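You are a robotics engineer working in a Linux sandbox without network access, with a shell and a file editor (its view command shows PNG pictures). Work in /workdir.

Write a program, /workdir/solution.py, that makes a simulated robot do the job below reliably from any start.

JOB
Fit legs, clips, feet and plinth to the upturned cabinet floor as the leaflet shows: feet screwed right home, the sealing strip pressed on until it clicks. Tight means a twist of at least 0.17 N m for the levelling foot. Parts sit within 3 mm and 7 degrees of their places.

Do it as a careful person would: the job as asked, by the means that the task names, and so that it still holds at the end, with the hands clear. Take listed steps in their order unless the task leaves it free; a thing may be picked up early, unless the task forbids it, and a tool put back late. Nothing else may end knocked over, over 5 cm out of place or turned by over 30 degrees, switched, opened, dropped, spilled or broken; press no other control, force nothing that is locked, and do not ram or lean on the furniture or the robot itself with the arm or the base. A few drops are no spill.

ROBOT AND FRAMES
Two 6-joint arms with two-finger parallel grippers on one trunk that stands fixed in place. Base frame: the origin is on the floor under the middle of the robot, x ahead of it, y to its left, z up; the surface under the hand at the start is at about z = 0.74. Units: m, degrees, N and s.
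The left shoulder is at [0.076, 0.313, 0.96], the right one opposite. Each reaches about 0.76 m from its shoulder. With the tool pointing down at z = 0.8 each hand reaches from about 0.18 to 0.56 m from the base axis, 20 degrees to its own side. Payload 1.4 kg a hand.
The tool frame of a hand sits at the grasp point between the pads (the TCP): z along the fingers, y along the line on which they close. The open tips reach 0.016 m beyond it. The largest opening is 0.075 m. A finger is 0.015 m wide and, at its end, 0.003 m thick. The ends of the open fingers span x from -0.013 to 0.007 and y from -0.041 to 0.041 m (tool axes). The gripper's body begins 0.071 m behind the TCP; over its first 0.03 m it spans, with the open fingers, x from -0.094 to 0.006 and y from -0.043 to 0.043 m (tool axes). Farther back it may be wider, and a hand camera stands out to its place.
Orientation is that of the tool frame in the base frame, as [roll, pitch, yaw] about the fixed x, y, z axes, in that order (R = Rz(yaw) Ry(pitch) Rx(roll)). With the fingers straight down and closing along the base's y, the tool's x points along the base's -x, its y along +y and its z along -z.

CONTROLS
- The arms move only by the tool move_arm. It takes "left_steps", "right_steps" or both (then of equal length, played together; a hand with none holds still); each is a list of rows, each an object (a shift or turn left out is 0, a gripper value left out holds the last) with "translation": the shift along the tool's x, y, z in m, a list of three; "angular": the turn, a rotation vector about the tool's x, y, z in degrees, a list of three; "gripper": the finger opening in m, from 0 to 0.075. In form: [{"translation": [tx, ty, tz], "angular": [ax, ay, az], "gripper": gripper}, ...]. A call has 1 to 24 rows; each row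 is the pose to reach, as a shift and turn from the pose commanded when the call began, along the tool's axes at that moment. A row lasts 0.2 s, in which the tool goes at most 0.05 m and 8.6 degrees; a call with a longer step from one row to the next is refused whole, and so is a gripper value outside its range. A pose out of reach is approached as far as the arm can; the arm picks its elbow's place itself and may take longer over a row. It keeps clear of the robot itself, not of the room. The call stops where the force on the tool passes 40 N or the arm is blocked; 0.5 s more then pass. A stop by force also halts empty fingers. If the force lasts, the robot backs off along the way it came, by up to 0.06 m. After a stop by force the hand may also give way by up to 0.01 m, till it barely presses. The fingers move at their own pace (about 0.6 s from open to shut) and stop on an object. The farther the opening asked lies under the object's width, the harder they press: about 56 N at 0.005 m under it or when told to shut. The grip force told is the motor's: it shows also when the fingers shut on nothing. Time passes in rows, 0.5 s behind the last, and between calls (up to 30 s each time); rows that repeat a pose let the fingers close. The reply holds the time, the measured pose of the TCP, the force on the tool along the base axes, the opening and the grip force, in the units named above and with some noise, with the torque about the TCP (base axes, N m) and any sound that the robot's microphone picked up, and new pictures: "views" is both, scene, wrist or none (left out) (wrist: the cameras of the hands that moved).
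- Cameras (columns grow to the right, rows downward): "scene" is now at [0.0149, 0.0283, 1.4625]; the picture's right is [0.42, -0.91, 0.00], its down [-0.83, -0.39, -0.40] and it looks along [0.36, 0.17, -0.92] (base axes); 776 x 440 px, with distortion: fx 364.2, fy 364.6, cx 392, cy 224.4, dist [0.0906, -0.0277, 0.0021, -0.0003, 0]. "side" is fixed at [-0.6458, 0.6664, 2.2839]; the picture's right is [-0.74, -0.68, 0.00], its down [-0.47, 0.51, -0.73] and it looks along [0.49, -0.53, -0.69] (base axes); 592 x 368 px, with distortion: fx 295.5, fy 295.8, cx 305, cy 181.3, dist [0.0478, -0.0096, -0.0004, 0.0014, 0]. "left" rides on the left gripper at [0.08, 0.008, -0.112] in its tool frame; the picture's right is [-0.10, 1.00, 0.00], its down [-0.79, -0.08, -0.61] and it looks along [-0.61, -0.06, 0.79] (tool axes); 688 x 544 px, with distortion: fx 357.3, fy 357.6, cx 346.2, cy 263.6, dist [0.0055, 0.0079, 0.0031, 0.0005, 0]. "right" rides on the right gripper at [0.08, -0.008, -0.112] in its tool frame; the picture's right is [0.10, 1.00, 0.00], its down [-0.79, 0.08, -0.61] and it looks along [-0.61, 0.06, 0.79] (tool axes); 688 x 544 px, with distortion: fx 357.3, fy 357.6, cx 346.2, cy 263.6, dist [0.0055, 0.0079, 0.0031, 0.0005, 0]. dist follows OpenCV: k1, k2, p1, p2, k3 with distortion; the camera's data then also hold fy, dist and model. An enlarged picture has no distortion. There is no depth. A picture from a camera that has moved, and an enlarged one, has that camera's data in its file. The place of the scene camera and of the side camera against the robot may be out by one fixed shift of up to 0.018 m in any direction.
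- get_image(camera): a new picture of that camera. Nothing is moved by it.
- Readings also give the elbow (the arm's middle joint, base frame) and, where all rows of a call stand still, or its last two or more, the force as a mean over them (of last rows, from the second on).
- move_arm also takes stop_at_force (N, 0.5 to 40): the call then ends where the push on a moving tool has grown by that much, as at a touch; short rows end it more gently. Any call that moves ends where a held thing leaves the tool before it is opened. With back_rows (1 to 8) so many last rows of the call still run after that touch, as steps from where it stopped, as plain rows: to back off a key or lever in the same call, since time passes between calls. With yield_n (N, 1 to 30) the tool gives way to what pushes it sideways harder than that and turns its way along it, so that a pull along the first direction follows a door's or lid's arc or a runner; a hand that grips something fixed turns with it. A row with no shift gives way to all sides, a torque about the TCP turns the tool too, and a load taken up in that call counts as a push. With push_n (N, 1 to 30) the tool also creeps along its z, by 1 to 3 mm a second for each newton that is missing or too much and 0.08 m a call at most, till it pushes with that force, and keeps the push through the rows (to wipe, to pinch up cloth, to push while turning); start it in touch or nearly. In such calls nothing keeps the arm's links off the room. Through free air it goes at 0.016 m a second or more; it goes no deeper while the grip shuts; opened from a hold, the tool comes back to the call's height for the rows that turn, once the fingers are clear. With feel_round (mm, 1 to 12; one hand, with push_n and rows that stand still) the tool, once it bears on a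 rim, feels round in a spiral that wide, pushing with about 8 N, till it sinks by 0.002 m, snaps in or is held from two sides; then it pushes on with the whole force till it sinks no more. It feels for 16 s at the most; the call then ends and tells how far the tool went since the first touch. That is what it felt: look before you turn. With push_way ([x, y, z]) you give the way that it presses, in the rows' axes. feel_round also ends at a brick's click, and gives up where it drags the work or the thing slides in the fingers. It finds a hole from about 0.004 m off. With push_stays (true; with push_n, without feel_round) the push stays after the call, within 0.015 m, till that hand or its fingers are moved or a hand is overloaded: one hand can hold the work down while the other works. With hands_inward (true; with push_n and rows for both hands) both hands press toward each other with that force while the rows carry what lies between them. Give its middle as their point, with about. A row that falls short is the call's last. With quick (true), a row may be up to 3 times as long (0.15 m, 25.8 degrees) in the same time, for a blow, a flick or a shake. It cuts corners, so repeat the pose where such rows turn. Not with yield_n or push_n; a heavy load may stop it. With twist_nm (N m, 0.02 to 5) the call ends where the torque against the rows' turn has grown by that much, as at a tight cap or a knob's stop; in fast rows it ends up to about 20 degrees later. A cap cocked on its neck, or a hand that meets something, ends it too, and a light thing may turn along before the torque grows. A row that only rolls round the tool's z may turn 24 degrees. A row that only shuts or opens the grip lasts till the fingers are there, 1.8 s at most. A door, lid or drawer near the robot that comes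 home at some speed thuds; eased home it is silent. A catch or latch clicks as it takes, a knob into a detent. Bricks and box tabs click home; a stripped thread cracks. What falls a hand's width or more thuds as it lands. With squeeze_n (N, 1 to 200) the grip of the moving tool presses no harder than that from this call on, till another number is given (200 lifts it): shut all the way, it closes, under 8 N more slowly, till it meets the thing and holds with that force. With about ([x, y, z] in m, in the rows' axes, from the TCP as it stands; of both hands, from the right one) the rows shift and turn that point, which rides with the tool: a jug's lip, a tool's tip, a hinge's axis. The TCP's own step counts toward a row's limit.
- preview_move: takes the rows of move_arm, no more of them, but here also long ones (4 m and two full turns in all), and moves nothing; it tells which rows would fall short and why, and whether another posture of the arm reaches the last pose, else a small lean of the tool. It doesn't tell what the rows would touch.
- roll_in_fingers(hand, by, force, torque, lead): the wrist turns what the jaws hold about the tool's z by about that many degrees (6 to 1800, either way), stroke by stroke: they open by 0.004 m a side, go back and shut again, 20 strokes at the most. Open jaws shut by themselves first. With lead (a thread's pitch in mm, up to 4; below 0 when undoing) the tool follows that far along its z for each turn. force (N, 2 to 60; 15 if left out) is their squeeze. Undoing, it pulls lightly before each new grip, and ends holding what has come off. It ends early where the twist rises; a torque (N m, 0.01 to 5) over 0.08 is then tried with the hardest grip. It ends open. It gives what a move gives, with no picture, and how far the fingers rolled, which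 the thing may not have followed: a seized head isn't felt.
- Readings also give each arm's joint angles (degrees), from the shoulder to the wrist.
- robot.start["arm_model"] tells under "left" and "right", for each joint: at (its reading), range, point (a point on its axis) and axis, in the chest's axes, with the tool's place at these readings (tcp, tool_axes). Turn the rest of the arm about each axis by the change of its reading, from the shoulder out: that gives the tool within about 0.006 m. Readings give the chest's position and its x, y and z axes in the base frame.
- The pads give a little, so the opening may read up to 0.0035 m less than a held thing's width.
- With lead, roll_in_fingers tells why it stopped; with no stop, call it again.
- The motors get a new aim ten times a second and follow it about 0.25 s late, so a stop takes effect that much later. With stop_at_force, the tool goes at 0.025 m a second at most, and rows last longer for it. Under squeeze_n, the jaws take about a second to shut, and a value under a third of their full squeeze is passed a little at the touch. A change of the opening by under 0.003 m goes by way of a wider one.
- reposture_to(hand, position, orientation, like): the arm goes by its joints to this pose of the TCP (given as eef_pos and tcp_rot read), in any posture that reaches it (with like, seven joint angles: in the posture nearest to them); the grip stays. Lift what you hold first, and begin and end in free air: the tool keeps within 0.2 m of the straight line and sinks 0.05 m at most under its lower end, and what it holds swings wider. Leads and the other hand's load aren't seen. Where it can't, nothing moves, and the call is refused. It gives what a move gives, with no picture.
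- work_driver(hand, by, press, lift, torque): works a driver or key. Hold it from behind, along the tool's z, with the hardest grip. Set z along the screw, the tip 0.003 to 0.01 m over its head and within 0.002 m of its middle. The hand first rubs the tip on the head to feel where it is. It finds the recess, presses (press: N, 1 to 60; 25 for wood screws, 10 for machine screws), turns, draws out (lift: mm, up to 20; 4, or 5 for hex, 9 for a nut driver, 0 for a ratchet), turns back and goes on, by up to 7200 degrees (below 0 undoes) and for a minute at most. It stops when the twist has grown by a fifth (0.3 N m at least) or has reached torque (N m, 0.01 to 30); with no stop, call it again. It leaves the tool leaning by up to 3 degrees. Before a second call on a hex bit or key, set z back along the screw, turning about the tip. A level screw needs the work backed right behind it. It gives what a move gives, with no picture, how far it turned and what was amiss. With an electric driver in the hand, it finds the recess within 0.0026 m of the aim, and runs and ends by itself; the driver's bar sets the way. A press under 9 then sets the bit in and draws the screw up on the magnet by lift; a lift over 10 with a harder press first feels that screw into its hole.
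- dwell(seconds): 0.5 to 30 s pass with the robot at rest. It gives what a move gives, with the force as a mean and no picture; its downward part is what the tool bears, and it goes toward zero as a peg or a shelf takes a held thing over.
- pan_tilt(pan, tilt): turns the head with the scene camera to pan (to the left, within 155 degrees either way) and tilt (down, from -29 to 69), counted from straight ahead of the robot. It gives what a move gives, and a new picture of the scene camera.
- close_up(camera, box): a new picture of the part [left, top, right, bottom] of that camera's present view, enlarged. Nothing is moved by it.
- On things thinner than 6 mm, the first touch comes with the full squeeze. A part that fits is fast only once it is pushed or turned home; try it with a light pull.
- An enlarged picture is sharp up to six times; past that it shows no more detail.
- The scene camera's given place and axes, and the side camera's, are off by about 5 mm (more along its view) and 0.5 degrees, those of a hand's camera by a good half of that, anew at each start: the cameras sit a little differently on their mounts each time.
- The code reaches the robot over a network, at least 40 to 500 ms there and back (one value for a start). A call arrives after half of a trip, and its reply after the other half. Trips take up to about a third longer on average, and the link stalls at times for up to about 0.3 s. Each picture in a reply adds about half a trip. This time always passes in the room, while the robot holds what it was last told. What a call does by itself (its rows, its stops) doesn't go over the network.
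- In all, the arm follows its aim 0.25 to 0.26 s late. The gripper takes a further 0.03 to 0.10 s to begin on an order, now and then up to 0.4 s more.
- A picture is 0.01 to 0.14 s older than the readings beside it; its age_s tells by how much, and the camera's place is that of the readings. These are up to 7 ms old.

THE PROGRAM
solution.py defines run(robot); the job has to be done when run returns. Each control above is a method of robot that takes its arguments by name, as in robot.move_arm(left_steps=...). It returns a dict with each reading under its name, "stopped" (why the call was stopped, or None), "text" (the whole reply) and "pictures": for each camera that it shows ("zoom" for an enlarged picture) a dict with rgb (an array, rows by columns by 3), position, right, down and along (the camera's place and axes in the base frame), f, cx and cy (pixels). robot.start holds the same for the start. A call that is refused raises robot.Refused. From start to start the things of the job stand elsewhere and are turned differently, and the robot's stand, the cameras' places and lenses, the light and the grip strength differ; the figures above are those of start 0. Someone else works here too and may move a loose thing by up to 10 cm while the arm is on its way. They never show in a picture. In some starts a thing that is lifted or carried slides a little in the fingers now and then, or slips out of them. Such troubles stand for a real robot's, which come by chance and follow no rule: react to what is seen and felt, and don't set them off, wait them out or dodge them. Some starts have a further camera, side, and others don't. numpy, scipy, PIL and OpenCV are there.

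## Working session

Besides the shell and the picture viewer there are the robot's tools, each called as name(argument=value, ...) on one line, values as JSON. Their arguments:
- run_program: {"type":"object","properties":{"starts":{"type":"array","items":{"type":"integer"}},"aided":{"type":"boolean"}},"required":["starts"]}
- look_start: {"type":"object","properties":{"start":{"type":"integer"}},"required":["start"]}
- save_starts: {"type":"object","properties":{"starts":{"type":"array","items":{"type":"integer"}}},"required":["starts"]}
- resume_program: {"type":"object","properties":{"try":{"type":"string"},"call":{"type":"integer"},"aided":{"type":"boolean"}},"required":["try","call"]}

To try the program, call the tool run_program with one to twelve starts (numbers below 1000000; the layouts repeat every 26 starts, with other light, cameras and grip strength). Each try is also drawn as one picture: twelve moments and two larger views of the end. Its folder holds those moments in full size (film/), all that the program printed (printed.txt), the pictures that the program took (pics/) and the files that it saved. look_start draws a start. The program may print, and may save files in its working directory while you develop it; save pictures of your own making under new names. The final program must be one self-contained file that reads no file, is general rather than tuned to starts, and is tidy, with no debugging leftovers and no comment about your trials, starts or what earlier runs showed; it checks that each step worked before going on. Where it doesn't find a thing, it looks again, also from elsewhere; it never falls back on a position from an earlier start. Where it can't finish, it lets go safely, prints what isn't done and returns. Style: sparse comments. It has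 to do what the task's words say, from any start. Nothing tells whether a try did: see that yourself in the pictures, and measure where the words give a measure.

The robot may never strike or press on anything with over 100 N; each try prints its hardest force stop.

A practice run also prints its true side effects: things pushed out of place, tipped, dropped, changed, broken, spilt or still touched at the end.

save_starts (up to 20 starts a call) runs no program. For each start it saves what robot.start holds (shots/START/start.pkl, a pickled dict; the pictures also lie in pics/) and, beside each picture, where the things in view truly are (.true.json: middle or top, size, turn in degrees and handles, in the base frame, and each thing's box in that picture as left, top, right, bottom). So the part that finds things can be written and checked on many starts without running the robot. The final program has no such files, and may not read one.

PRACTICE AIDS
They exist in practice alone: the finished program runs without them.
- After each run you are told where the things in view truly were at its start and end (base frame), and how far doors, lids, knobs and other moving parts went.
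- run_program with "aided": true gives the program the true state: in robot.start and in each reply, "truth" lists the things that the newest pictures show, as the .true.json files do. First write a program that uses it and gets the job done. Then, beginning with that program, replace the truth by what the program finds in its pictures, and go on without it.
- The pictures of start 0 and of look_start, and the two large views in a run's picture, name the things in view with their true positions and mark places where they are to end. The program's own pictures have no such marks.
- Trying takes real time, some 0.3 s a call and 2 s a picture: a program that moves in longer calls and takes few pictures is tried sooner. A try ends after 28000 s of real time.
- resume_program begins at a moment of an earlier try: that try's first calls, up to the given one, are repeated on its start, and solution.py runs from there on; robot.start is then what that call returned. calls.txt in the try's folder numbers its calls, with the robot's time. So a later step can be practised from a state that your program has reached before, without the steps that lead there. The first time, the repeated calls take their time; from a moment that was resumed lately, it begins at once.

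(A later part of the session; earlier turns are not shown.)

```bash
cd /workdir && cat src/geo.py src/find.py
```

```text
import functools
import itertools
import math

import cv2
import numpy as np
from scipy.spatial import ConvexHull, KDTree
from scipy.spatial.transform import Rotation

cv2.setNumThreads(1)

MM = 0.001
UP = np.array([0.0, 0.0, 1.0])


# ---------------------------------------------------------------- geometry

def unit(v):
    v = np.asarray(v, float)
    return v / (np.linalg.norm(v, axis=-1, keepdims=True) + 1e-12)


def rot(vector):
    return cv2.Rodrigues(np.array(vector, float))[0]


def rot_vector(R):
    return Rotation.from_matrix(R).as_rotvec()


def rx(degrees):
    return rot([math.radians(degrees), 0, 0])


def ry(degrees):
    return rot([0, math.radians(degrees), 0])


def rz(degrees):
    return rot([0, 0, math.radians(degrees)])


def pose(R=None, p=(0, 0, 0)):
    T = np.eye(4)
    if R is not None:
        T[:3, :3] = R
    T[:3, 3] = p
    return T


def at(x=0.0, y=0.0, z=0.0):
    return pose(None, (x * MM, y * MM, z * MM))


def inv(T):
    return pose(T[:3, :3].T, -T[:3, :3].T @ T[:3, 3])


def apply(T, points):
    return np.asarray(points) @ T[:3, :3].T + T[:3, 3]


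def carried(poses, points):
    return points @ np.swapaxes(poses[..., :3, :3], -1, -2) + poses[..., None, :3, 3]


def shifted(T, shift):
    return pose(T[:3, :3], T[:3, 3] + shift)


def twist(A, B):
    """Turn and shift from pose A to pose B, in A's axes."""
    D = inv(A) @ B
    return np.concatenate([rot_vector(D[:3, :3]), D[:3, 3]])


def twisted(T, step):
    return T @ pose(rot(step[:3]), step[3:])


def gap(A, B):
    """Distance (m) and angle (degrees) between two poses."""
    step = twist(A, B)
    return float(np.linalg.norm(step[3:])), math.degrees(np.linalg.norm(step[:3]))


def blend(A, B, share):
    return twisted(A, share * twist(A, B))


def angle(a, b):
    return math.degrees(math.acos(np.clip(unit(a) @ unit(b), -1, 1)))


def heading(v):
    return math.degrees(math.atan2(v[1], v[0]))


def align(a, b):
    """The least turn that takes direction a to direction b."""
    return rot(unit(np.cross(a, b)) * math.radians(angle(a, b)))


def weights(turn, shift):
    """Information matrix for spreads in degrees and mm, one or three of each."""
    spread = np.concatenate([np.radians(np.broadcast_to(turn, 3)), np.broadcast_to(shift, 3) * MM])
    return np.diag(spread ** -2.0)


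def spreads(turn, shift, T=np.eye(4)):
    """Covariance, in the axes of pose T, of a turn and a shift with these spreads along the outer axes."""
    R = T[:3, :3].T
    carry = np.block([[R, np.zeros((3, 3))], [R @ np.cross(np.eye(3), T[:3, 3]).T, R]])
    return carry @ np.linalg.inv(weights(turn, shift)) @ carry.T


# ---------------------------------------------------------------- finding things

PLAN_CELL, PLAN_CORNER, PLAN_SIZE = 0.004, np.array([0.0, -0.8]), (260, 450)


def mosaic(whole, tiles, frame):
    """One sharp view made of enlarged parts of a picture."""
    f = np.median([tile['f'] for tile in tiles])
    low = np.min([-np.array([t['cx'], t['cy']]) / t['f'] for t in tiles], 0)
    high = np.max([(np.array(t['rgb'].shape[1::-1]) - [t['cx'], t['cy']]) / t['f'] for t in tiles], 0)
    size, centre = ((high - low) * f).astype(int), -low * f

    def warped(view, image):
        k = view.f / f
        return cv2.warpAffine(image, np.column_stack([np.diag(k), view.c - k * (centre - 0.5)]), tuple(size),
                              flags=cv2.INTER_LINEAR | cv2.WARP_INVERSE_MAP)

    coarse = warped(whole, whole.rgb)
    rgb = coarse.copy()
    for tile in (View(tile, frame) for tile in tiles):
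        sharp, inside = warped(tile, tile.rgb), warped(tile, np.full(tile.rgb.shape[:2], 255, np.uint8)) == 255
        plain = inside & (coarse.max(-1) < 235) & (coarse.max(-1) > 30)
        gain = coarse[plain].mean(0) / sharp[plain].mean(0) if plain.any() else 1
        rgb[inside] = np.where(sharp[inside] > 250, 255, np.minimum(sharp[inside] * gain, 255))
    return View({'rgb': rgb, 'f': f, 'cx': centre[0], 'cy': centre[1]}, frame)


def plan_view(view, z):
    """The tones of a picture, laid out as seen from above on the plane at this height."""
    cells = np.stack(np.meshgrid(*map(np.arange, PLAN_SIZE), indexing='ij'), -1)
    pixels = view.project(np.concatenate([PLAN_CORNER + PLAN_CELL * cells, np.full(PLAN_SIZE + (1,), z)], -1))[0]
    return view.tone(pixels, 2)


def match_plan(plan, shape, turns, paint, method):
    """The pose on the table at which a flat shape, painted by its materials, is most like the plan view."""
    half = int(shape.radius / PLAN_CELL) + 4
    cells = np.stack(np.meshgrid(*[np.arange(-half, half + 1)] * 2, indexing='ij'), -1).reshape(-1, 2)
    solids = Solids([Frame(np.eye(4), None, shape)])
    hit = solids.cast(5 * UP, unit(np.column_stack([cells * PLAN_CELL, np.full(len(cells), -5.0)])))[1]
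    hit = hit.reshape(2 * half + 1, -1)
    drawn = paint[np.where(hit < 0, TABLE, solids.materials[hit])].astype(np.float32)
    mask = cv2.dilate((hit >= 0).astype(np.uint8), np.ones((7, 7)))
    best = (-1, 0, 0, 0)
    for turn in turns:
        M = cv2.getRotationMatrix2D((half, half), turn, 1)
        score = cv2.matchTemplate(plan, cv2.warpAffine(drawn, M, mask.shape), method,
                                  mask=cv2.warpAffine(mask, M, mask.shape, flags=cv2.INTER_NEAREST))
        _, top, _, (j, i) = cv2.minMaxLoc(np.where(np.isfinite(score), score, 0))
        best = max(best, (top, turn, i, j))
    _, turn, i, j = best
    return pose(rz(turn), [*(PLAN_CORNER + PLAN_CELL * np.array([i + half, j + half])), TABLE_Z])


def level(turn, shift):
    """The spread of a thing that lies flat on the table."""
    return spreads((0.01, 0.01, turn), (shift, shift, 0.01))


def families(step, span, *leans):
    return [[rz(turn) @ lean for turn in range(0, span, step)] for lean in leans]


I3 = np.eye(3)
COUNT = {PLINTH: 1, STRIP: 1, LEG: 4, FOOT: 4, CLIP: 2}
SAME = {LEG: [pose(rz(turn)) for turn in range(0, 360, 90)], FOOT: [pose(rz(turn)) for turn in range(0, 360, 15)],
        CLIP: [at(), at(z=20) @ pose(ry(180))], PLINTH: [at()], STRIP: [at(), pose(rz(180))], LEAFLET: [at()]}
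RESTS = {
    LEG: families(18, 90, I3, rx(180)) + families(15, 360, ry(94), ry(76), ry(104)) + families(45, 360, ry(20)),
    FOOT: [[I3], [rx(180)]] + families(30, 360, ry(23), ry(70)),
    CLIP: families(15, 360, I3, rx(22), rx(-22), ry(22), ry(-22), ry(90)),
    PLINTH: families(6, 360, I3, rx(10), rx(-10), rx(90), rx(-90)),
    STRIP: families(4, 180, I3, rx(180)) + families(4, 360, rx(90)),
    LEAFLET: [[rz(turn) for turn in range(-130, -49, 4)]]}
LOOKALIKES = {
    LEG: [rz(30), rz(60), rx(180), rx(180) @ rz(45)],
    FOOT: [rx(180)],
    CLIP: [rz(90), rz(180), rz(270)],
    PLINTH: [ry(180), rz(180), rx(180)],
    STRIP: [rx(180)],
    LEAFLET: []}


class Study:
    """A view at half size, with how well each material suits each pixel and what is known to be there."""

    def __init__(self, view, bodies):
        self.view = view
        tone = view.tones[2].copy()
        label = render(view, bodies + view.hiders, 2)[1]
        excess, known = tone - TONES[label], np.isin(label, (TABLE, WOOD))
        cast = np.median(excess[known if known.sum() > 1500 else label != ROBOT], 0)
        known = (known & (np.linalg.norm((excess - cast)[..., 1:], axis=-1) < 0.05)).astype(np.float32)
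        light, weight = (cv2.GaussianBlur(image, (0, 0), 14) for image in (known * (excess - cast)[..., 0], known))
        tone[..., 0] -= light / (weight + 0.03)
        self.odds = likelihoods(tone - cast)
        self.anything = np.maximum(self.odds[[WOOD, BROWN, ORANGE, TABLE]].max(0) - 1.5, self.odds[[BLACK, GREY]].max(0) - 3)
        self.odds = self.odds.astype(np.float16)
        self.explain(bodies)

    def explain(self, bodies):
        self.near, self.label = render(self.view, bodies + self.view.hiders, 2)
        blind = cv2.dilate(np.isin(self.label, (ROBOT, UNKNOWN)).astype(np.uint8), np.ones((7, 7)))
        self.open, self.plain = (blind == 0).astype(np.float32), self.anything.copy()
        for material in set(np.unique(self.label)) - {ROBOT, UNKNOWN}:
            there = cv2.dilate((self.label == material).astype(np.uint8), np.ones((3, 3))) > 0
            self.plain[there] = np.maximum(self.plain, self.odds[material])[there]

    def evidence(self, material):
        """From -1 to 1: whether this material suits each pixel better than what is known to be there."""
        return np.clip((self.odds[material] - self.plain) / 1.5, -1, 1) * self.open

    def shows(self, points):
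        pixels, depth = self.view.project(points)
        column, row = np.clip(pixels // 2, 0, np.array(self.near.shape[::-1]) - 1).astype(int).T
        return self.view.inside(pixels, 15) & (self.near[row, column] * (depth - 0.015) < 1) & (depth > 0)

    def box(self, body, stride=2):
        spots = self.view.project(apply(body.pose, body.shape.corners))[0] / stride
        return np.clip([spots.min(0), spots.max(0) + 1], -200, 200 + self.view.size // stride).astype(int)

    def judge(self, body):
        """The evidence for a body, and the area where it would stand out from what is behind it (square metres)."""
        (a, b), (c, d) = box = np.clip(self.box(body), 0, self.near.shape[::-1])
        near, label = render(self.view, [body], 2, box)
        row, column = np.nonzero((near > self.near[b:d, a:c] * 0.995) & (near > 0) & (self.open[b:d, a:c] > 0)
                                 & (label != self.label[b:d, a:c]))
        area = (2 / self.view.f[0] / near[row, column]) ** 2
        odds = self.odds[label[row, column], row + b, column + a] - self.plain[row + b, column + a]
        return float(np.clip(odds / 1.5, -1, 1) @ area), float(area.sum())

    def blobs(self, shape):
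        """Unexplained patches of a shape's material: their area and their middle pixel."""
        mask = (cv2.blur(self.evidence(shape.materials[0]), (3, 3)) > 0.35).astype(np.uint8)
        if shape is not CLIP:
            mask = cv2.morphologyEx(mask, cv2.MORPH_OPEN, np.ones((3, 3)))
        _, _, stats, middles = cv2.connectedComponentsWithStats(cv2.morphologyEx(mask, cv2.MORPH_CLOSE, np.ones((5, 5))))
        depths = self.view.project(self.view.ground(2 * middles[1:], TABLE_Z + 0.03))[1]
        areas = stats[1:, 4] * (2 * depths / self.view.f[0]) ** 2
        return [(area, 2 * middle) for area, middle, depth in zip(areas, middles[1:], depths)
                if area > 0.008 * shape.radius and 0.08 < depth < self.view.f[0] / 550]

    def landed(self, shape, turns, pixels, terrain):
        """Poses of a shape, so turned, that has come down along these pixels' rays onto the terrain."""
        points = (surface(shape) - shape.middle) @ np.swapaxes(turns, 1, 2)
        rises = np.arange(0, 0.12, 0.003)
        heights = TABLE_Z - points[..., 2].min(1)[:, None] + rises
        middles = np.stack([self.view.ground(pixels, z[:, None]) for z in heights.T], 1)
        poses = np.tile(np.eye(4), (len(turns), 1, 1))
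        for T, R, spots, way in zip(poses, turns, points, middles):
            sunk = terrain.height(way[:, None] + spots) - way[:, None, 2] - spots[:, 2]
            cost = np.clip(sunk, 0, 0.015).mean(1) + 0.03 * rises - 0.5 * np.minimum(sunk.max(1), 0)
            T[:3, :3], T[:3, 3] = R, way[cost.argmin()] - R @ shape.middle
        return poses

    def guesses(self, shape, pixel, terrain):
        """For each way of resting, the bodies whose outlines best cover the evidence near a pixel."""
        depth = self.view.project(self.view.ground(pixel, TABLE_Z + 0.03))[1]
        size = shape.radius * self.view.f[0] / depth
        k = int(np.clip(size / (100 if shape.radius > 0.1 else 50) + 0.5, 1, 4))
        evidence, pad = self.evidence(shape.materials[0]) * (self.near * (depth - shape.radius) < 1), 400
        evidence = np.pad(cv2.blur(evidence, (k | 1, k | 1))[::k, ::k], pad)
        ranked = []
        for turns in map(np.array, RESTS[shape]):
            pixels, reach = np.tile(pixel, (len(turns), 1)), min(int(0.4 * size / k) + 1, 150)
            for _ in range(2):
                scores = []
                for T, spot in zip(self.landed(shape, turns, pixels, terrain), pixels):
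                    body = Frame(T, None, shape)
                    box = self.box(body, 2 * k)
                    outline = (render(self.view, [body], 2 * k, box)[1] == shape.materials[0]).astype(np.float32)
                    (a, b), (c, d) = box + pad + [[-reach], [reach]]
                    _, score, _, shift = cv2.minMaxLoc(cv2.matchTemplate(evidence[b:d, a:c], outline, cv2.TM_CCORR))
                    spot += 2 * k * (np.array(shift) - reach)
                    scores.append(score)
                order = np.argsort(scores)[::-1][:len(turns) // 2 + 1]
                turns, pixels, reach = turns[order], pixels[order], reach // 3 + 1
            poses = self.landed(shape, turns, pixels, terrain)
            unlike = [i for i, T in enumerate(poses) if turn_between(shape, T, poses[0]) > 30][:1]
            ranked += [(scores[order[i]], Frame(poses[i], None, shape)) for i in [0] + unlike]
        top = max(score for score, _ in ranked)
        return [body for score, body in sorted(ranked, key=lambda entry: -entry[0]) if score >= top - 0.4 * abs(top)][:9]


def turn_between(shape, A, B):
    return min(gap(A, B @ same)[1] for same in SAME[shape])


def round_middle(body, turn, shift):
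    """The spread of turns about a body's middle and of shifts, along the base's axes."""
    R = body.pose[:3, :3]
    return spreads(turn, shift, pose(R, -R @ body.shape.middle))


def unrest(body, terrain):
    """How far a body would still drop or topple; it may be a little beside where it is thought to be."""
    leans = np.array([I3] + [rz(turn) @ rx(10) @ rz(-turn) for turn in range(0, 360, 45)])
    points = (surface(body.shape, 0.005) - body.shape.middle) @ np.swapaxes(leans @ body.pose[:3, :3], 1, 2)
    drops = []
    for shift in np.array([(0, 0, 0), (3, 0, 0), (-3, 0, 0), (0, 3, 0), (0, -3, 0)]) * MM:
        rest = (terrain.height(body.middle + shift + points) - points[..., 2]).max(1)
        drops.append(rest[0] - rest.min() + 0.3 * min(abs(body.middle[2] - rest[0]), 0.008))
    return min(drops)


def edge_score(traced):
    return sum(((e.trust > 0.15) & (abs(e.misses()) < 1.6)).sum() - 0.5 * len(e.trust) for e in traced)


def merit(body, studies, traced):
    """How much of the pictures a body explains (square metres), and how well, from 0 to 2."""
    evidence, area = np.sum([study.judge(body) for study in studies], 0)
    share, count = support(traced, within=1.8)
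    plausible = count >= 25 and share > 0.45 and evidence > 0.1 * area
    return evidence + edge_score(traced) * body.shape.spacing * 6 * MM ** 2, evidence / area + share if plausible else 0


def lookalikes(body):
    centre = pose(None, body.shape.middle if body.shape is not CLIP else (0, 0, 0.01))
    return [Frame(body.pose @ centre @ pose(R) @ inv(centre), None, body.shape) for R in LOOKALIKES[body.shape]]


def best_guess(guesses, study, studies, bodies, terrain):
    """Fits guessed bodies to the pictures. Returns the best one, and how well they bear it out."""
    shape, spot = guesses[0].shape, guesses[0].middle
    others = [other for other in studies if other is not study and other.judge(guesses[0])[1] > 0.008 * shape.radius]
    studies = [study] + sorted(others, key=lambda other: other.view.project(spot)[1] / other.view.f[0])[:2]
    views = [other.view for other in studies]

    def tried(body):
        scene, loose = bodies + [body], round_middle(body, 2 if shape.radius > 0.1 else 6, (4, 4, 2))
        loose += spreads((5 * (shape is PLINTH) + 0.01, 0.01, 0.01), 0.01)
        body.expect(loose)
        search(views[0], trace(views[:1], [body], scene), body, loose, 300)
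        fit(views[:1], [body], scene, [body], (4, 2.5), 150)
        if len(views) > 1:
            ray = np.append(np.zeros(3), unit(apply(inv(body.pose), views[0].frame.pose[:3, 3]) - shape.middle))
            search(views[1], trace(views[1:2], [body], scene), body, body.spread * 4 + np.outer(ray, ray) * 0.006 ** 2, 200)
            body.expect(loose)
        traced = fit(views, [body], scene, [body], (5, 3.5, 2.5, 2), 150)
        score, quality = merit(body, studies, traced)
        score += 0.0004 * (shape is PLINTH) * body.pose[:3, 2] @ [0, 0.7, 1] - 0.15 * unrest(body, terrain)
        DEBUG(shape, body, (score, quality), studies, traced, terrain)  #D
        return score, quality, body

    best = max(map(tried, guesses), key=lambda result: result[0])
    if best[1] > 0.8:
        best = max([best, *map(tried, lookalikes(best[2]))], key=lambda result: result[0])
    return best[2], best[1]


def detect(shape, count, studies, bodies, terrain):
    """Finds up to count more bodies of a shape."""
    found, tried = {}, []
    while sum(quality > 1.5 for quality in found.values()) < count and len(tried) < count + 6:
        blobs = [(area, pixel, study) for study in studies for area, pixel in study.blobs(shape)
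                 if not any(study is other and np.linalg.norm(pixel - spot) < 12 for spot, other in tried)]
        if not blobs:
            break
        _, pixel, study = max(blobs, key=lambda blob: blob[0])
        tried.append((pixel, study))
        body, quality = best_guess(study.guesses(shape, pixel, terrain), study, studies, bodies + list(found), terrain)
        if quality > 1.1 and all(np.linalg.norm(body.middle - other.middle) > 0.028 for other in found):
            found[body] = quality
            for study in studies:
                study.explain(bodies + list(found))
    return sorted(found, key=found.get, reverse=True)[:count]
```

```bash
cd /workdir && cat exp/feas.py exp/harness.py exp/lib.py; sed -n 95,171p src/shape.py; ls runs | tail -40
```

```text
exec(open('/workdir/exp/lib.py').read())
np.set_printoptions(precision=2,suppress=True,linewidth=200)
def first_cp(s):
    for r in ('020','019','018'):
        c=sorted(glob.glob(f'/workdir/runs/{r}_start{s}/cp*.pkl'))
        if c: return c[0]
ORDER=[LEG,CLIP,FOOT,PLINTH,STRIP]
if __name__=='__main__':
  for s in (eval(sys.argv[1]) if len(sys.argv)>1 else range(26)):
    p=first_cp(s)
    if not p: continue
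    job=restore(None,p); w=job.world; o=[]
    for k,shape in enumerate(ORDER):
        for part in w.loose(shape):
            ter=w.terrain(part,*[q for q in w.parts if ORDER.index(q.shape)<k]); G=job.planner.grasps[shape]
            c=min(job.planner.costs(a,part.pose@G.poses,G.widths,ter).min() for a in w.arms.values())
            if c>14: o.append('%s %s t%.0f %.0f'%(NAME[shape],part.middle[:2].round(2),angle(part.pose[:3,2],UP),c))
    print(s,'; '.join(o),flush=True)

# ======== dev hooks
class DEV: robot = None; n = 0; shots = True; t0 = time.process_time(); truth = []
TRUE_NAMES = {LEG: 'cabinet leg', CLIP: 'plinth clip', FOOT: 'levelling foot', PLINTH: 'plinth', STRIP: 'sealing strip', FLOOR: 'cabinet floor'}
def LOG(*a):
    r = DEV.robot
    print('[%d %.0f]' % (r.n, r.last.get('t', 0)) if r is not None else '', *a, flush=True)
def SHOT(view, traced, tag):
    if DEV.robot is None or not DEV.shots: return
    DEV.n += 1; cv2.imwrite('d%03d_c%d_%s.jpg' % (DEV.n, DEV.robot.n, tag), draw(view, list(traced or []) + list(getattr(view, 'traced', [])))[..., ::-1], [cv2.IMWRITE_JPEG_QUALITY, 85])
def HEARD(arm): return [l for l in arm.reply['text'].split('\n') if not l.startswith(('t:', 'left', 'right', 'chest', 'head', 'truth'))and len(l) < 200] or ''
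def TRUTH(part):
    r = DEV.robot
    if r is None: return ''
    T = [t for t in r.truth if t['name'] == TRUE_NAMES[part.shape]]
    if not T: return 'truth: none'
    t = min(T, key=lambda t: np.linalg.norm(np.array(t['centre']) - part.middle))
    f = r.floor; w = DEV.world.floor
    d = np.array(t['centre']) - part.middle if f is None else apply(w.pose @ inv(truth_pose(f, FLOOR)), t['centre']) - part.middle
    return 'truth: d %s tilt %.0f/%.0f' % ((d * 1e3).round(0), t['tilt'], angle(part.pose[:3, 2], UP))
def REPORT(world):
    LOG('REPORT cpu %.0f' % (time.process_time() - DEV.t0), 'extent', world.extent.ravel(), 'missing', {NAME[s]: world.missing(s) for s in COUNT if world.missing(s)})
    for p in world.loose(): LOG('   ', NAME[p.shape], p.middle, TRUTH(p))
def DEBUG(*a): pass
def KNOWN(robot): return dict(robot=robot, LEG=LEG, CLIP=CLIP, FOOT=FOOT, PLINTH=PLINTH, STRIP=STRIP, FLOOR=FLOOR, HAND=HAND, SLAB=SLAB, LEAFLET_STAND=LEAFLET_STAND)
CLASSES = ('Frame', 'Arm', 'Shape', 'World', 'Slot', 'Job', 'Planner', 'View', 'Grasps')
def CHECKPOINT(job):
    r = DEV.robot
    if r is None or not DEV.shots: return
    known = {id(v): k for k, v in KNOWN(r).items()}; known[id(job.planner.grasps)] = 'grasps'
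    for a in job.world.arms.values(): a.reply = {**a.reply, 'pictures': {}}
    for w in [job.world.whole] + [a.lens for a in job.world.arms.values()]: w.rgb = w.smooth = w.tones = None
    with open('cp%04d.pkl' % r.n, 'wb') as f:
        P = pickle.Pickler(f)
        P.persistent_id = lambda o: known.get(id(o)) or (('class', o.__name__) if isinstance(o, type) and o.__name__ in CLASSES else None)
        P.dump(job)
def restore(robot, path):
    U = pickle.Unpickler(open(path, 'rb')); K = {**KNOWN(robot), 'grasps': all_grasps()}
    U.persistent_load = lambda k: globals()[k[1]] if isinstance(k, tuple) else K[k]
    return U.load()
def ONTROUBLE(job):
    e = sys.exc_info()[1]; tb = traceback.extract_tb(e.__traceback__)
    LOG('TROUBLE', e, '<-', ' '.join('%s:%d' % (f.name, f.lineno) for f in tb[1:]))
PATIENCE = 4
def run(robot):
    import contextlib, resource, json
    robot = DEV.robot = Logged(robot)
    with open('out.txt', 'w') as f, contextlib.redirect_stdout(f):
        try:
            if robot.start['t'] > 1:
                path = open('/workdir/resume.txt').read().strip(); job = restore(robot, path); robot.n = int(path[-8:-4])
            else: job = Job(robot)
            DEV.world = job.world; job.run()
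        except Exception: traceback.print_exc(file=f)
        LOG('END cpu %.0f mem %d' % (time.process_time() - DEV.t0, resource.getrusage(0).ru_maxrss // 1024))
    L = open('out.txt').read().split('\n')
    print('\n'.join([l.split('<-')[0][:90] for l in L if 'TROUBLE' in l][:6] + L[-3:]))
import os,sys
os.environ['OMP_NUM_THREADS']=os.environ['OPENBLAS_NUM_THREADS']='1'
for f in ['src/geo.py','src/shape.py','src/vision.py','src/parts.py','src/arm.py','src/plan.py','src/find.py','src/world.py','src/job.py','exp/dev.py','exp/harness.py']:
    if os.path.exists('/workdir/'+f): exec(compile(open('/workdir/'+f).read(),'/workdir/'+f,'exec'))
import pickle,time,glob,json
def load(run,pics=True):
    f=open(f'/workdir/runs/{run}/log.pkl','rb'); L=[]
    while True:
        try: e=pickle.load(f)
        except (EOFError,pickle.UnpicklingError): break
        L+=e if isinstance(e,list) else [e]
    if pics:
        for e in L: unpack(e)
    return L
def unpack(e):
    for p in e['pictures'].values():
        if 'jpg' in p and 'rgb' not in p: p['rgb']=cv2.imdecode(p['jpg'],1)[...,::-1].copy()
    return e
def tile(ims,cols,name='a',w=None):
    if w: ims=[cv2.resize(i,(w,int(i.shape[0]*w/i.shape[1])),interpolation=cv2.INTER_AREA) for i in ims]
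    h=max(i.shape[0] for i in ims); w=max(i.shape[1] for i in ims)
    S=np.zeros((h*((len(ims)+cols-1)//cols),w*cols,3),np.uint8)
    for k,i in enumerate(ims): S[(k//cols)*h:(k//cols)*h+i.shape[0],(k%cols)*w:(k%cols)*w+i.shape[1]]=i
    cv2.imwrite('/workdir/out/'+name+'.png',S[...,::-1])
def at_call(run,n):
    """job restored from the last checkpoint before call n, and the log"""
    L=load(run,False); cps=[p for p in sorted(glob.glob(f'/workdir/runs/{run}/cp*.pkl')) if int(p[-8:-4])<=n]
    class R: pass
    r=R(); r.n=int(cps[-1][-8:-4]); r.last=L[r.n]; r.truth=[]; r.floor=None; r.Refused=KeyError
    job=restore(r,cps[-1]); DEV.robot=r; DEV.shots=False; DEV.world=job.world
    for h,a in job.world.arms.items():
        if not hasattr(a,'lens'): a.lens=View(unpack(L[0])['pictures'][h],a.camera)
    return job,L,r
def feed(job,L,r,n):
    """plays the logged arm readings up to call n; returns the arm that moved last"""
    arm=None
    while r.n<n:
        r.n+=1; e=L[r.n]
        if 't' in e: r.last=e
        if e.get('truth') and e['pictures']: r.truth=e['truth']; r.floor=next((t for t in e['truth'] if t['name']=='cabinet floor'),r.floor)
        for h,a in job.world.arms.items():
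            if h+'_steps' in e['kw']:
                st=e['kw'][h+'_steps'][-1]; a.sent=inverse(h,twisted(chain(h,a.sent)[0],np.r_[np.radians(st['angular']),st['translation']]))[0]; a.goal=a.sent
                a.read(unpack(e) if r.n==n else {**e,'pictures':{}}); arm=a
                if e['stopped']: a.sent=a.goal=a.g
            if e['call']=='reposture_to' and e['kw']['hand']==h: a.sent=a.goal=inverse(h,pose(Rotation.from_euler('xyz',e['kw']['orientation'],degrees=True).as_matrix(),e['kw']['position']))[0]
    return arm
        return np.concatenate([self.lines, contour])


class Frame:
    """A pose that rides on its parent; a fit pulls it toward its prior by its weight."""

    def __init__(self, local, parent=None, shape=None, name=''):
        self.local, self.parent, self.shape, self.name = local, parent, shape, name
        self.spread = spreads(10, 20)
        self.expect()

    @property
    def pose(self):
        return self.local if self.parent is None else self.parent.pose @ self.local

    @property
    def middle(self):
        return apply(self.pose, self.shape.middle)

    def put(self, T, parent=None):
        self.parent = parent
        self.local = T if parent is None else inv(parent.pose) @ T

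    def expect(self, spread=None):
        self.spread = self.spread if spread is None else spread
        self.prior, self.weight = self.local, np.linalg.inv(self.spread)

    def doubt(self, turn, shift):
        self.spread = self.spread + spreads(turn, shift)

    def rides(self, other):
        return self is other or (self.parent is not None and self.parent.rides(other))


class Solids:
    """The solids of some bodies as they stand now, for rays and distances."""

    def __init__(self, bodies):
        planes, centres = [], []
        for body in bodies:
            T = body.pose
            planes.append(body.shape.planes @ inv(T))
            centres.append(apply(T, body.shape.centres))
        self.planes, self.centres = np.concatenate(planes), np.concatenate(centres)
        self.radii = np.concatenate([b.shape.radii for b in bodies])
        self.materials = np.concatenate([b.shape.materials for b in bodies] + [[UNKNOWN]])
        self.owner = np.concatenate([[i] * len(b.shape.radii) for i, b in enumerate(bodies)] + [[-1]])

    def cast(self, eye, rays):
        """Distance, solid and face normal where each unit ray first hits."""
        toward = self.centres - eye
        reach = np.sqrt(np.maximum((toward ** 2).sum(1) - self.radii ** 2, 0))
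        ray, solid = np.nonzero(rays @ toward.T >= np.where(reach > 0, reach, -9))
        height = (self.planes[:, :, :3] @ eye + self.planes[:, :, 3])[solid]
        slope = (self.planes[solid, :, :3] @ rays[ray][:, :, None])[:, :, 0] + 1e-12
        t = -height / slope
        enter = np.where(slope < 0, t, -np.inf)
        face, first = enter.argmax(1), enter.max(1)
        hit = np.flatnonzero((first < np.where(slope > 0, t, np.inf).min(1)) & (first > 0))
        hit = hit[np.argsort(-first[hit])]
        depth, which, normal = np.full(len(rays), 9.0), np.full(len(rays), -1), np.zeros((len(rays), 3))
        depth[ray[hit]], which[ray[hit]] = first[hit], solid[hit]
        normal[ray[hit]] = self.planes[solid[hit], face[hit], :3]
        return depth, which, normal

    def distance(self, points, limit):
        """A lower bound of each point's distance from the solids, capped at limit."""
        out = np.full(len(points), limit)
        low, high = points.min(0, initial=9), points.max(0, initial=-9)
        near = np.linalg.norm(np.clip(self.centres, low, high) - self.centres, axis=1) < self.radii + limit
        for planes, centre, radius in zip(self.planes[near], self.centres[near], self.radii[near]):
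            some = np.flatnonzero(((points - centre) ** 2).sum(1) < (radius + limit) ** 2)
            if len(some):
                planes = planes[planes[:, :3].any(1)]
                out[some] = np.minimum(out[some], (planes[:, :3] @ points[some].T + planes[:, 3:]).max(0))
        return out

014_start1
014_start13
014_start15
014_start2
014_start20
014_start22
014_start23
014_start24
014_start25
014_start7
014_start9
015_start12
015_start14
016_start24
017_start11
018_start11
018_start12
018_start19
019_start1
019_start10
019_start12
019_start13
019_start20
019_start3
019_start4
019_start6
019_start8
019_start9
020_start0
020_start15
020_start16
020_start17
020_start18
020_start2
020_start21
020_start23
020_start24
020_start25
020_start5
020_start7
```

```bash
cd /workdir && cat exp/ed.py exp/tw.py; python3 exp/tw.py 2>&1 | head -50; cat exp/dry.py
```

```text
def sub(f,a,b,n=1):
    f='/workdir/src/'+f+'.py' if '/' not in f else f
    s=open(f).read(); assert s.count(a)>=1,(f,a); assert n!=1 or s.count(a)==1,('many',f,a); open(f,'w').write(s.replace(a,b) )
exec(open('/workdir/exp/lib.py').read())
np.set_printoptions(precision=2,suppress=True,linewidth=200)
for run in ('019_start9','019_start20','019_start6','019_start12'):
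    L=load(run,False); print(run)
    for n,e in enumerate(L):
        if 'twist_nm' not in e.get('kw',{}): continue
        h='left' if 'left_steps' in e['kw'] else 'right'; st=e['kw'][h+'_steps']; p=L[n-1]
        slow=np.linalg.norm(st[0]['angular'])<3 and np.linalg.norm(st[min(3,len(st)-1)]['angular'])<12
        if not (e['stopped'] or abs(e[h+'_moment'][2])>0.15): continue
        T0,T1=read_pose(p,h),read_pose(e,h)
        print(n,h[0],len(st),'cmd',[round(s['angular'][2],1) for s in st[:5]],'turn %.1f'%np.degrees(twist(T0,T1)[2]),'M0',p[h+'_moment'][2],'M1',e[h+'_moment'][2],'F',e[h+'_ft_force'],'w %.1f>%.1f'%(p[h+'_width']*1e3,e[h+'_width']*1e3),(e['stopped'] or '')[11:17],(e['stopped'] or '')[31:45],'dt %.1f'%(e['t']-p['t']))
019_start9
303 l 24 cmd [2.0, 4.0, 6.0, 8.0, 10.0] turn 29.0 M0 0.06 M1 0.06 F [0.8, 1.1, 3.3] w 48.8>48.8 row 16 the torque gre dt 5.7
309 l 24 cmd [-0.0, 2.3, 4.7, 7.0, 9.0] turn 37.9 M0 -0.01 M1 1.3 F [-0.9, 3.3, 3.8] w 48.8>48.1   dt 7.3
310 l 24 cmd [2.0, 4.0, 6.0, 8.0, 10.0] turn 35.0 M0 1.3 M1 0.0 F [0.7, 1.5, 0.9] w 48.1>0.0 row 15 the held thing dt 3.8
328 l 24 cmd [-0.0, 2.3, 4.7, 7.0, 9.0] turn 1.8 M0 0.06 M1 0.1 F [1.6, 0.2, 1.0] w 47.7>47.7 row 5  he torque grew dt 1.8
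335 l 24 cmd [0.0, 2.3, 4.7, 7.0, 9.0] turn 0.9 M0 0.03 M1 0.11 F [-0.3, 0.6, 2.8] w 47.7>47.7 row 5  he torque grew dt 1.8
402 l 24 cmd [2.0, 4.0, 6.0, 8.0, 10.0] turn 28.8 M0 0.02 M1 0.09 F [0.4, 1.4, 1.0] w 47.7>47.7 row 16 the torque gre dt 5.8
410 l 24 cmd [-0.0, 2.3, 4.7, 7.0, 9.0] turn 1.6 M0 0.03 M1 -0.08 F [1.4, 0.5, 2.7] w 47.4>47.4 row 5  he torque grew dt 1.8
482 l 24 cmd [2.0, 4.0, 6.0, 8.0, 10.0] turn 28.6 M0 0.03 M1 0.09 F [-0.2, 0.0, 2.5] w 48.8>48.8 row 16 the torque gre dt 5.7
489 l 24 cmd [-0.0, 2.3, 4.7, 7.0, 9.0] turn 1.7 M0 0.0 M1 0.0 F [0.7, -1.4, 1.9] w 48.8>48.8 row 5  he torque grew dt 1.8
563 l 24 cmd [2.0, 3.9, 5.9, 7.9, 9.9] turn 32.6 M0 0.02 M1 0.1 F [0.8, -0.5, -0.7] w 48.8>48.8 row 18 the torque gre dt 6.3
571 l 24 cmd [-0.2, 2.2, 4.6, 6.9, 8.9] turn 39.6 M0 0.01 M1 1.16 F [0.4, -0.4, 4.9] w 48.8>47.7   dt 8.0
572 l 24 cmd [2.0, 3.9, 5.9, 7.9, 9.9] turn -0.4 M0 1.16 M1 0.31 F [-0.2, 0.4, 1.3] w 47.7>47.7 row 3  he torque grew dt 1.4
019_start20
226 l 24 cmd [2.0, 4.0, 6.0, 8.0, 10.0] turn 25.9 M0 0.05 M1 0.09 F [-0.4, 0.6, 2.4] w 48.7>48.7 row 15 the torque gre dt 5.5
232 l 24 cmd [-0.1, 2.3, 4.7, 7.1, 9.1] turn 37.4 M0 -0.01 M1 1.53 F [-2.0, 3.3, 5.1] w 48.7>48.2   dt 5.5
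233 l 24 cmd [2.0, 4.0, 6.0, 8.0, 10.0] turn 35.0 M0 1.53 M1 -0.03 F [1.1, 2.0, 0.9] w 48.2>0.0 row 15 the held thing dt 4.0
250 l 24 cmd [0.2, 2.6, 4.9, 7.3, 9.3] turn 2.7 M0 0.03 M1 0.14 F [-1.3, -0.2, 4.0] w 48.2>48.2 row 5  he torque grew dt 1.7
259 l 24 cmd [0.0, 2.4, 4.7, 7.1, 9.1] turn 1.3 M0 -0.02 M1 0.15 F [1.4, -0.4, 2.8] w 48.0>48.0 row 5  he torque grew dt 1.5
325 l 24 cmd [2.0, 4.0, 6.0, 8.0, 10.0] turn 27.8 M0 0.07 M1 0.1 F [0.7, 0.5, 0.3] w 48.2>48.2 row 15 the torque gre dt 5.6
334 l 24 cmd [0.0, 2.4, 4.8, 7.2, 9.2] turn 2.1 M0 0.0 M1 0.01 F [1.0, 0.4, 0.2] w 48.5>48.5 row 5  he torque grew dt 1.5
398 l 24 cmd [2.0, 4.0, 6.0, 8.0, 10.0] turn 26.5 M0 0.05 M1 0.08 F [0.6, 0.3, 0.3] w 47.5>47.5 row 15 the torque gre dt 5.6
405 l 24 cmd [0.0, 2.4, 4.8, 7.2, 9.2] turn 1.5 M0 0.01 M1 -0.01 F [2.0, -1.7, 2.0] w 47.5>47.5 row 5  he torque grew dt 1.6
476 l 24 cmd [2.0, 3.9, 5.9, 7.9, 9.8] turn 34.0 M0 0.05 M1 0.09 F [0.5, 0.1, 1.5] w 48.7>48.7 row 19 the torque gre dt 6.1
485 l 24 cmd [-0.2, 2.2, 4.5, 6.9, 8.8] turn 10.5 M0 -0.01 M1 0.29 F [-1.3, 0.0, 2.4] w 47.8>47.8 row 12 the torque gre dt 4.5
019_start6
230 l 24 cmd [2.0, 4.0, 6.0, 8.0, 10.0] turn 30.0 M0 0.02 M1 0.05 F [0.8, -0.1, 2.8] w 48.5>48.5 row 17 the torque gre dt 6.0
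238 l 24 cmd [0.0, 2.3, 4.7, 7.0, 9.0] turn 1.7 M0 -0.01 M1 -0.04 F [1.7, 0.0, 2.8] w 48.1>48.1 row 5  he torque grew dt 1.6
309 l 24 cmd [2.0, 3.9, 5.9, 7.9, 9.8] turn 28.4 M0 0.07 M1 0.06 F [2.3, 0.1, 4.7] w 48.1>48.1 row 16 the torque gre dt 5.6
316 l 24 cmd [-0.2, 2.2, 4.5, 6.8, 8.8] turn 11.0 M0 -0.01 M1 0.21 F [-0.3, -1.1, 0.9] w 47.9>47.9 row 12 the torque gre dt 3.5
379 l 24 cmd [2.0, 4.0, 6.0, 8.0, 10.0] turn 28.8 M0 0.04 M1 0.09 F [0.8, 1.0, 0.0] w 48.8>48.8 row 16 the torque gre dt 5.7
385 l 24 cmd [0.0, 2.4, 4.7, 7.0, 9.0] turn 2.2 M0 0.01 M1 -0.04 F [2.2, 0.6, 2.4] w 48.8>48.8 row 5  he torque grew dt 1.6
471 l 24 cmd [1.9, 3.8, 5.7, 7.5, 9.4] turn 32.2 M0 0.07 M1 0.12 F [1.8, 0.4, 2.0] w 47.5>47.5 row 19 the torque gre dt 6.4
477 l 24 cmd [-0.2, 1.9, 4.1, 6.3, 8.2] turn 8.6 M0 -0.02 M1 0.24 F [-2.3, 0.9, -0.3] w 48.5>48.5 row 9  he torque grew dt 3.6
019_start12
303 l 24 cmd [2.0, 4.0, 6.0, 8.0, 10.0] turn 28.3 M0 0.09 M1 0.06 F [-0.7, 0.0, 1.1] w 48.7>48.7 row 16 the torque gre dt 5.8
309 l 24 cmd [0.0, 2.4, 4.7, 7.1, 9.1] turn 9.7 M0 -0.02 M1 0.21 F [0.5, 1.1, 1.9] w 49.0>49.0 row 9  he torque grew dt 3.6
386 l 24 cmd [1.9, 3.8, 5.7, 7.5, 9.4] turn 30.1 M0 0.01 M1 0.09 F [0.9, -0.6, 3.1] w 47.4>47.4 row 18 the torque gre dt 5.7
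392 l 24 cmd [-0.3, 1.9, 4.1, 6.3, 8.2] turn 13.3 M0 -0.01 M1 0.31 F [-2.5, 0.5, -1.6] w 48.0>47.4 row 13 the torque gre dt 4.7
463 r 24 cmd [2.0, 4.0, 6.0, 8.0, 10.0] turn 30.2 M0 0.04 M1 0.1 F [-0.3, 0.6, 0.9] w 49.0>49.0 row 17  the torque gr dt 6.1
470 r 24 cmd [0.0, 2.3, 4.7, 7.0, 9.0] turn 1.7 M0 -0.03 M1 0.02 F [1.4, 1.3, -1.4] w 48.7>48.7 row 5  the torque gre dt 1.5
525 l 19 cmd [-0.4, 5.0, 9.5, 14.0, 18.6] turn 36.5 M0 -0.04 M1 -0.02 F [0.4, 0.8, 0.6] w 47.4>47.4 row 10 the torque gre dt 3.6
579 l 24 cmd [-0.4, 1.4, 3.1, 5.0, 6.4] turn 31.4 M0 -0.03 M1 0.93 F [-2.6, -0.6, -1.9] w 48.7>48.7   dt 9.0
580 l 24 cmd [1.6, 3.1, 4.7, 6.2, 7.8] turn -0.3 M0 0.93 M1 0.32 F [-1.9, -0.6, 1.8] w 48.7>48.7 row 3  he torque grew dt 1.2
586 l 24 cmd [-0.4, 1.4, 3.2, 5.0, 6.5] turn 1.6 M0 -0.06 M1 0.32 F [-1.6, 1.0, 1.2] w 47.4>47.4 row 5  he torque grew dt 1.9
exec(open('/workdir/exp/lib.py').read())
import inspect
class Dry:
    class Refused(Exception): pass
    def __init__(s): s.n=0; s.last={'t':0}; s.truth=[]; s.floor=None; s.t=0; s.tot=0
    def bind(s,job):
        s.job=job; s.T={h:chain(h,a.sent)[0] for h,a in job.world.arms.items()}; s.w={h:a.width for h,a in job.world.arms.items()}
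    def reply(s,stopped=None):
        r={'t':s.t,'stopped':stopped,'text':'','pictures':{}}
        for h,T in s.T.items():
            r.update({h+'_eef_pos':T[:3,3],h+'_tcp_rot':Rotation.from_matrix(T[:3,:3]).as_euler('xyz',degrees=True),h+'_ft_force':[0,0,0],h+'_moment':[0,0,0],h+'_width':s.w[h],h+'_grasp_force':0,h+'_joint angles':[0]*7})
        s.n+=1; s.last=r; return r
    def reposture_to(s,hand,position,orientation,like):
        s.T[hand]=pose(Rotation.from_euler('xyz',orientation,degrees=True).as_matrix(),position); return s.reply()
    def move_arm(s,**kw):
        h='left' if 'left_steps' in kw else 'right'; rows=kw[h+'_steps']; T0=s.T[h]; s.t+=0.5; assert 1<=len(rows)<=24
        for r in rows:
            T=twisted(T0,np.r_[np.radians(r['angular']),r['translation']]); d,a=gap(s.T[h],T); assert d<0.05 and a<8.6; s.T[h]=T; s.t+=0.2
            if inverse(h,T)[1]<-1.2: print('   !!! out of range',h,np.degrees(inverse(h,T)[0]),[f.function for f in inspect.stack()[1:7]]); break
            if 'twist_nm' in kw:
                s.tot+=a
                if s.tot>1090: return s.reply('twist')
            if 'gripper' in r:
                s.w[h]=r['gripper']
                if r['gripper']==0:
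                    for f in inspect.stack(0):
                        if f.function=='shut': s.w[h]=f.frame.f_locals['width']-0.002
                        if f.function=='screw': s.w[h]=0.047
                        if f.function=='scoop': s.w[h]=0.015
                        if f.function=='recover': s.w[h]=s.job.world.arms[h].width
        if 'twist_nm' not in kw and not any(f.function=='screw' for f in inspect.stack(0)): s.tot=0
        return s.reply()
World.look=lambda *a:None; World.examine=lambda *a:2; World.check_load=lambda *a:None; World.views_of=lambda *a:[]; World.refit=lambda *a:(1,1)
World.survey=lambda s:[s.park(a) for a in s.arms.values()]
_scr=Job.screw
def screw(s,slot): DEV.robot.tot=0; return _scr(s,slot)
Job.screw=screw
QUIET=len(sys.argv)>2
if QUIET:
    _L=LOG
    def LOG(*a):
        if a[0]=='travel':
            if float(a[-1].split()[1])>0: _L(*a)
        elif a[0] in ('TROUBLE','SCREW') or (a[0]=='DELIVER' and (len({o[0] for o in a[3]})>1 or min(o[1] for o in a[3])>12)) or (a[0]=='FETCH' and float(a[4].split()[1])>14): _L(*a[:5])
path=sorted(glob.glob(f'/workdir/runs/{sys.argv[1]}/cp*.pkl'))[0] if '.pkl' not in sys.argv[1] else '/workdir/runs/'+sys.argv[1]
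r=DEV.robot=Dry(); DEV.shots=False; job=restore(r,path); r.bind(job); World.clearness=lambda *a:1; DEV.world=job.world
t=time.time(); job.run(); print(sys.argv[1],'calls',r.n,'sim %.0f cpu %.0f'%(r.t,time.time()-t))
```

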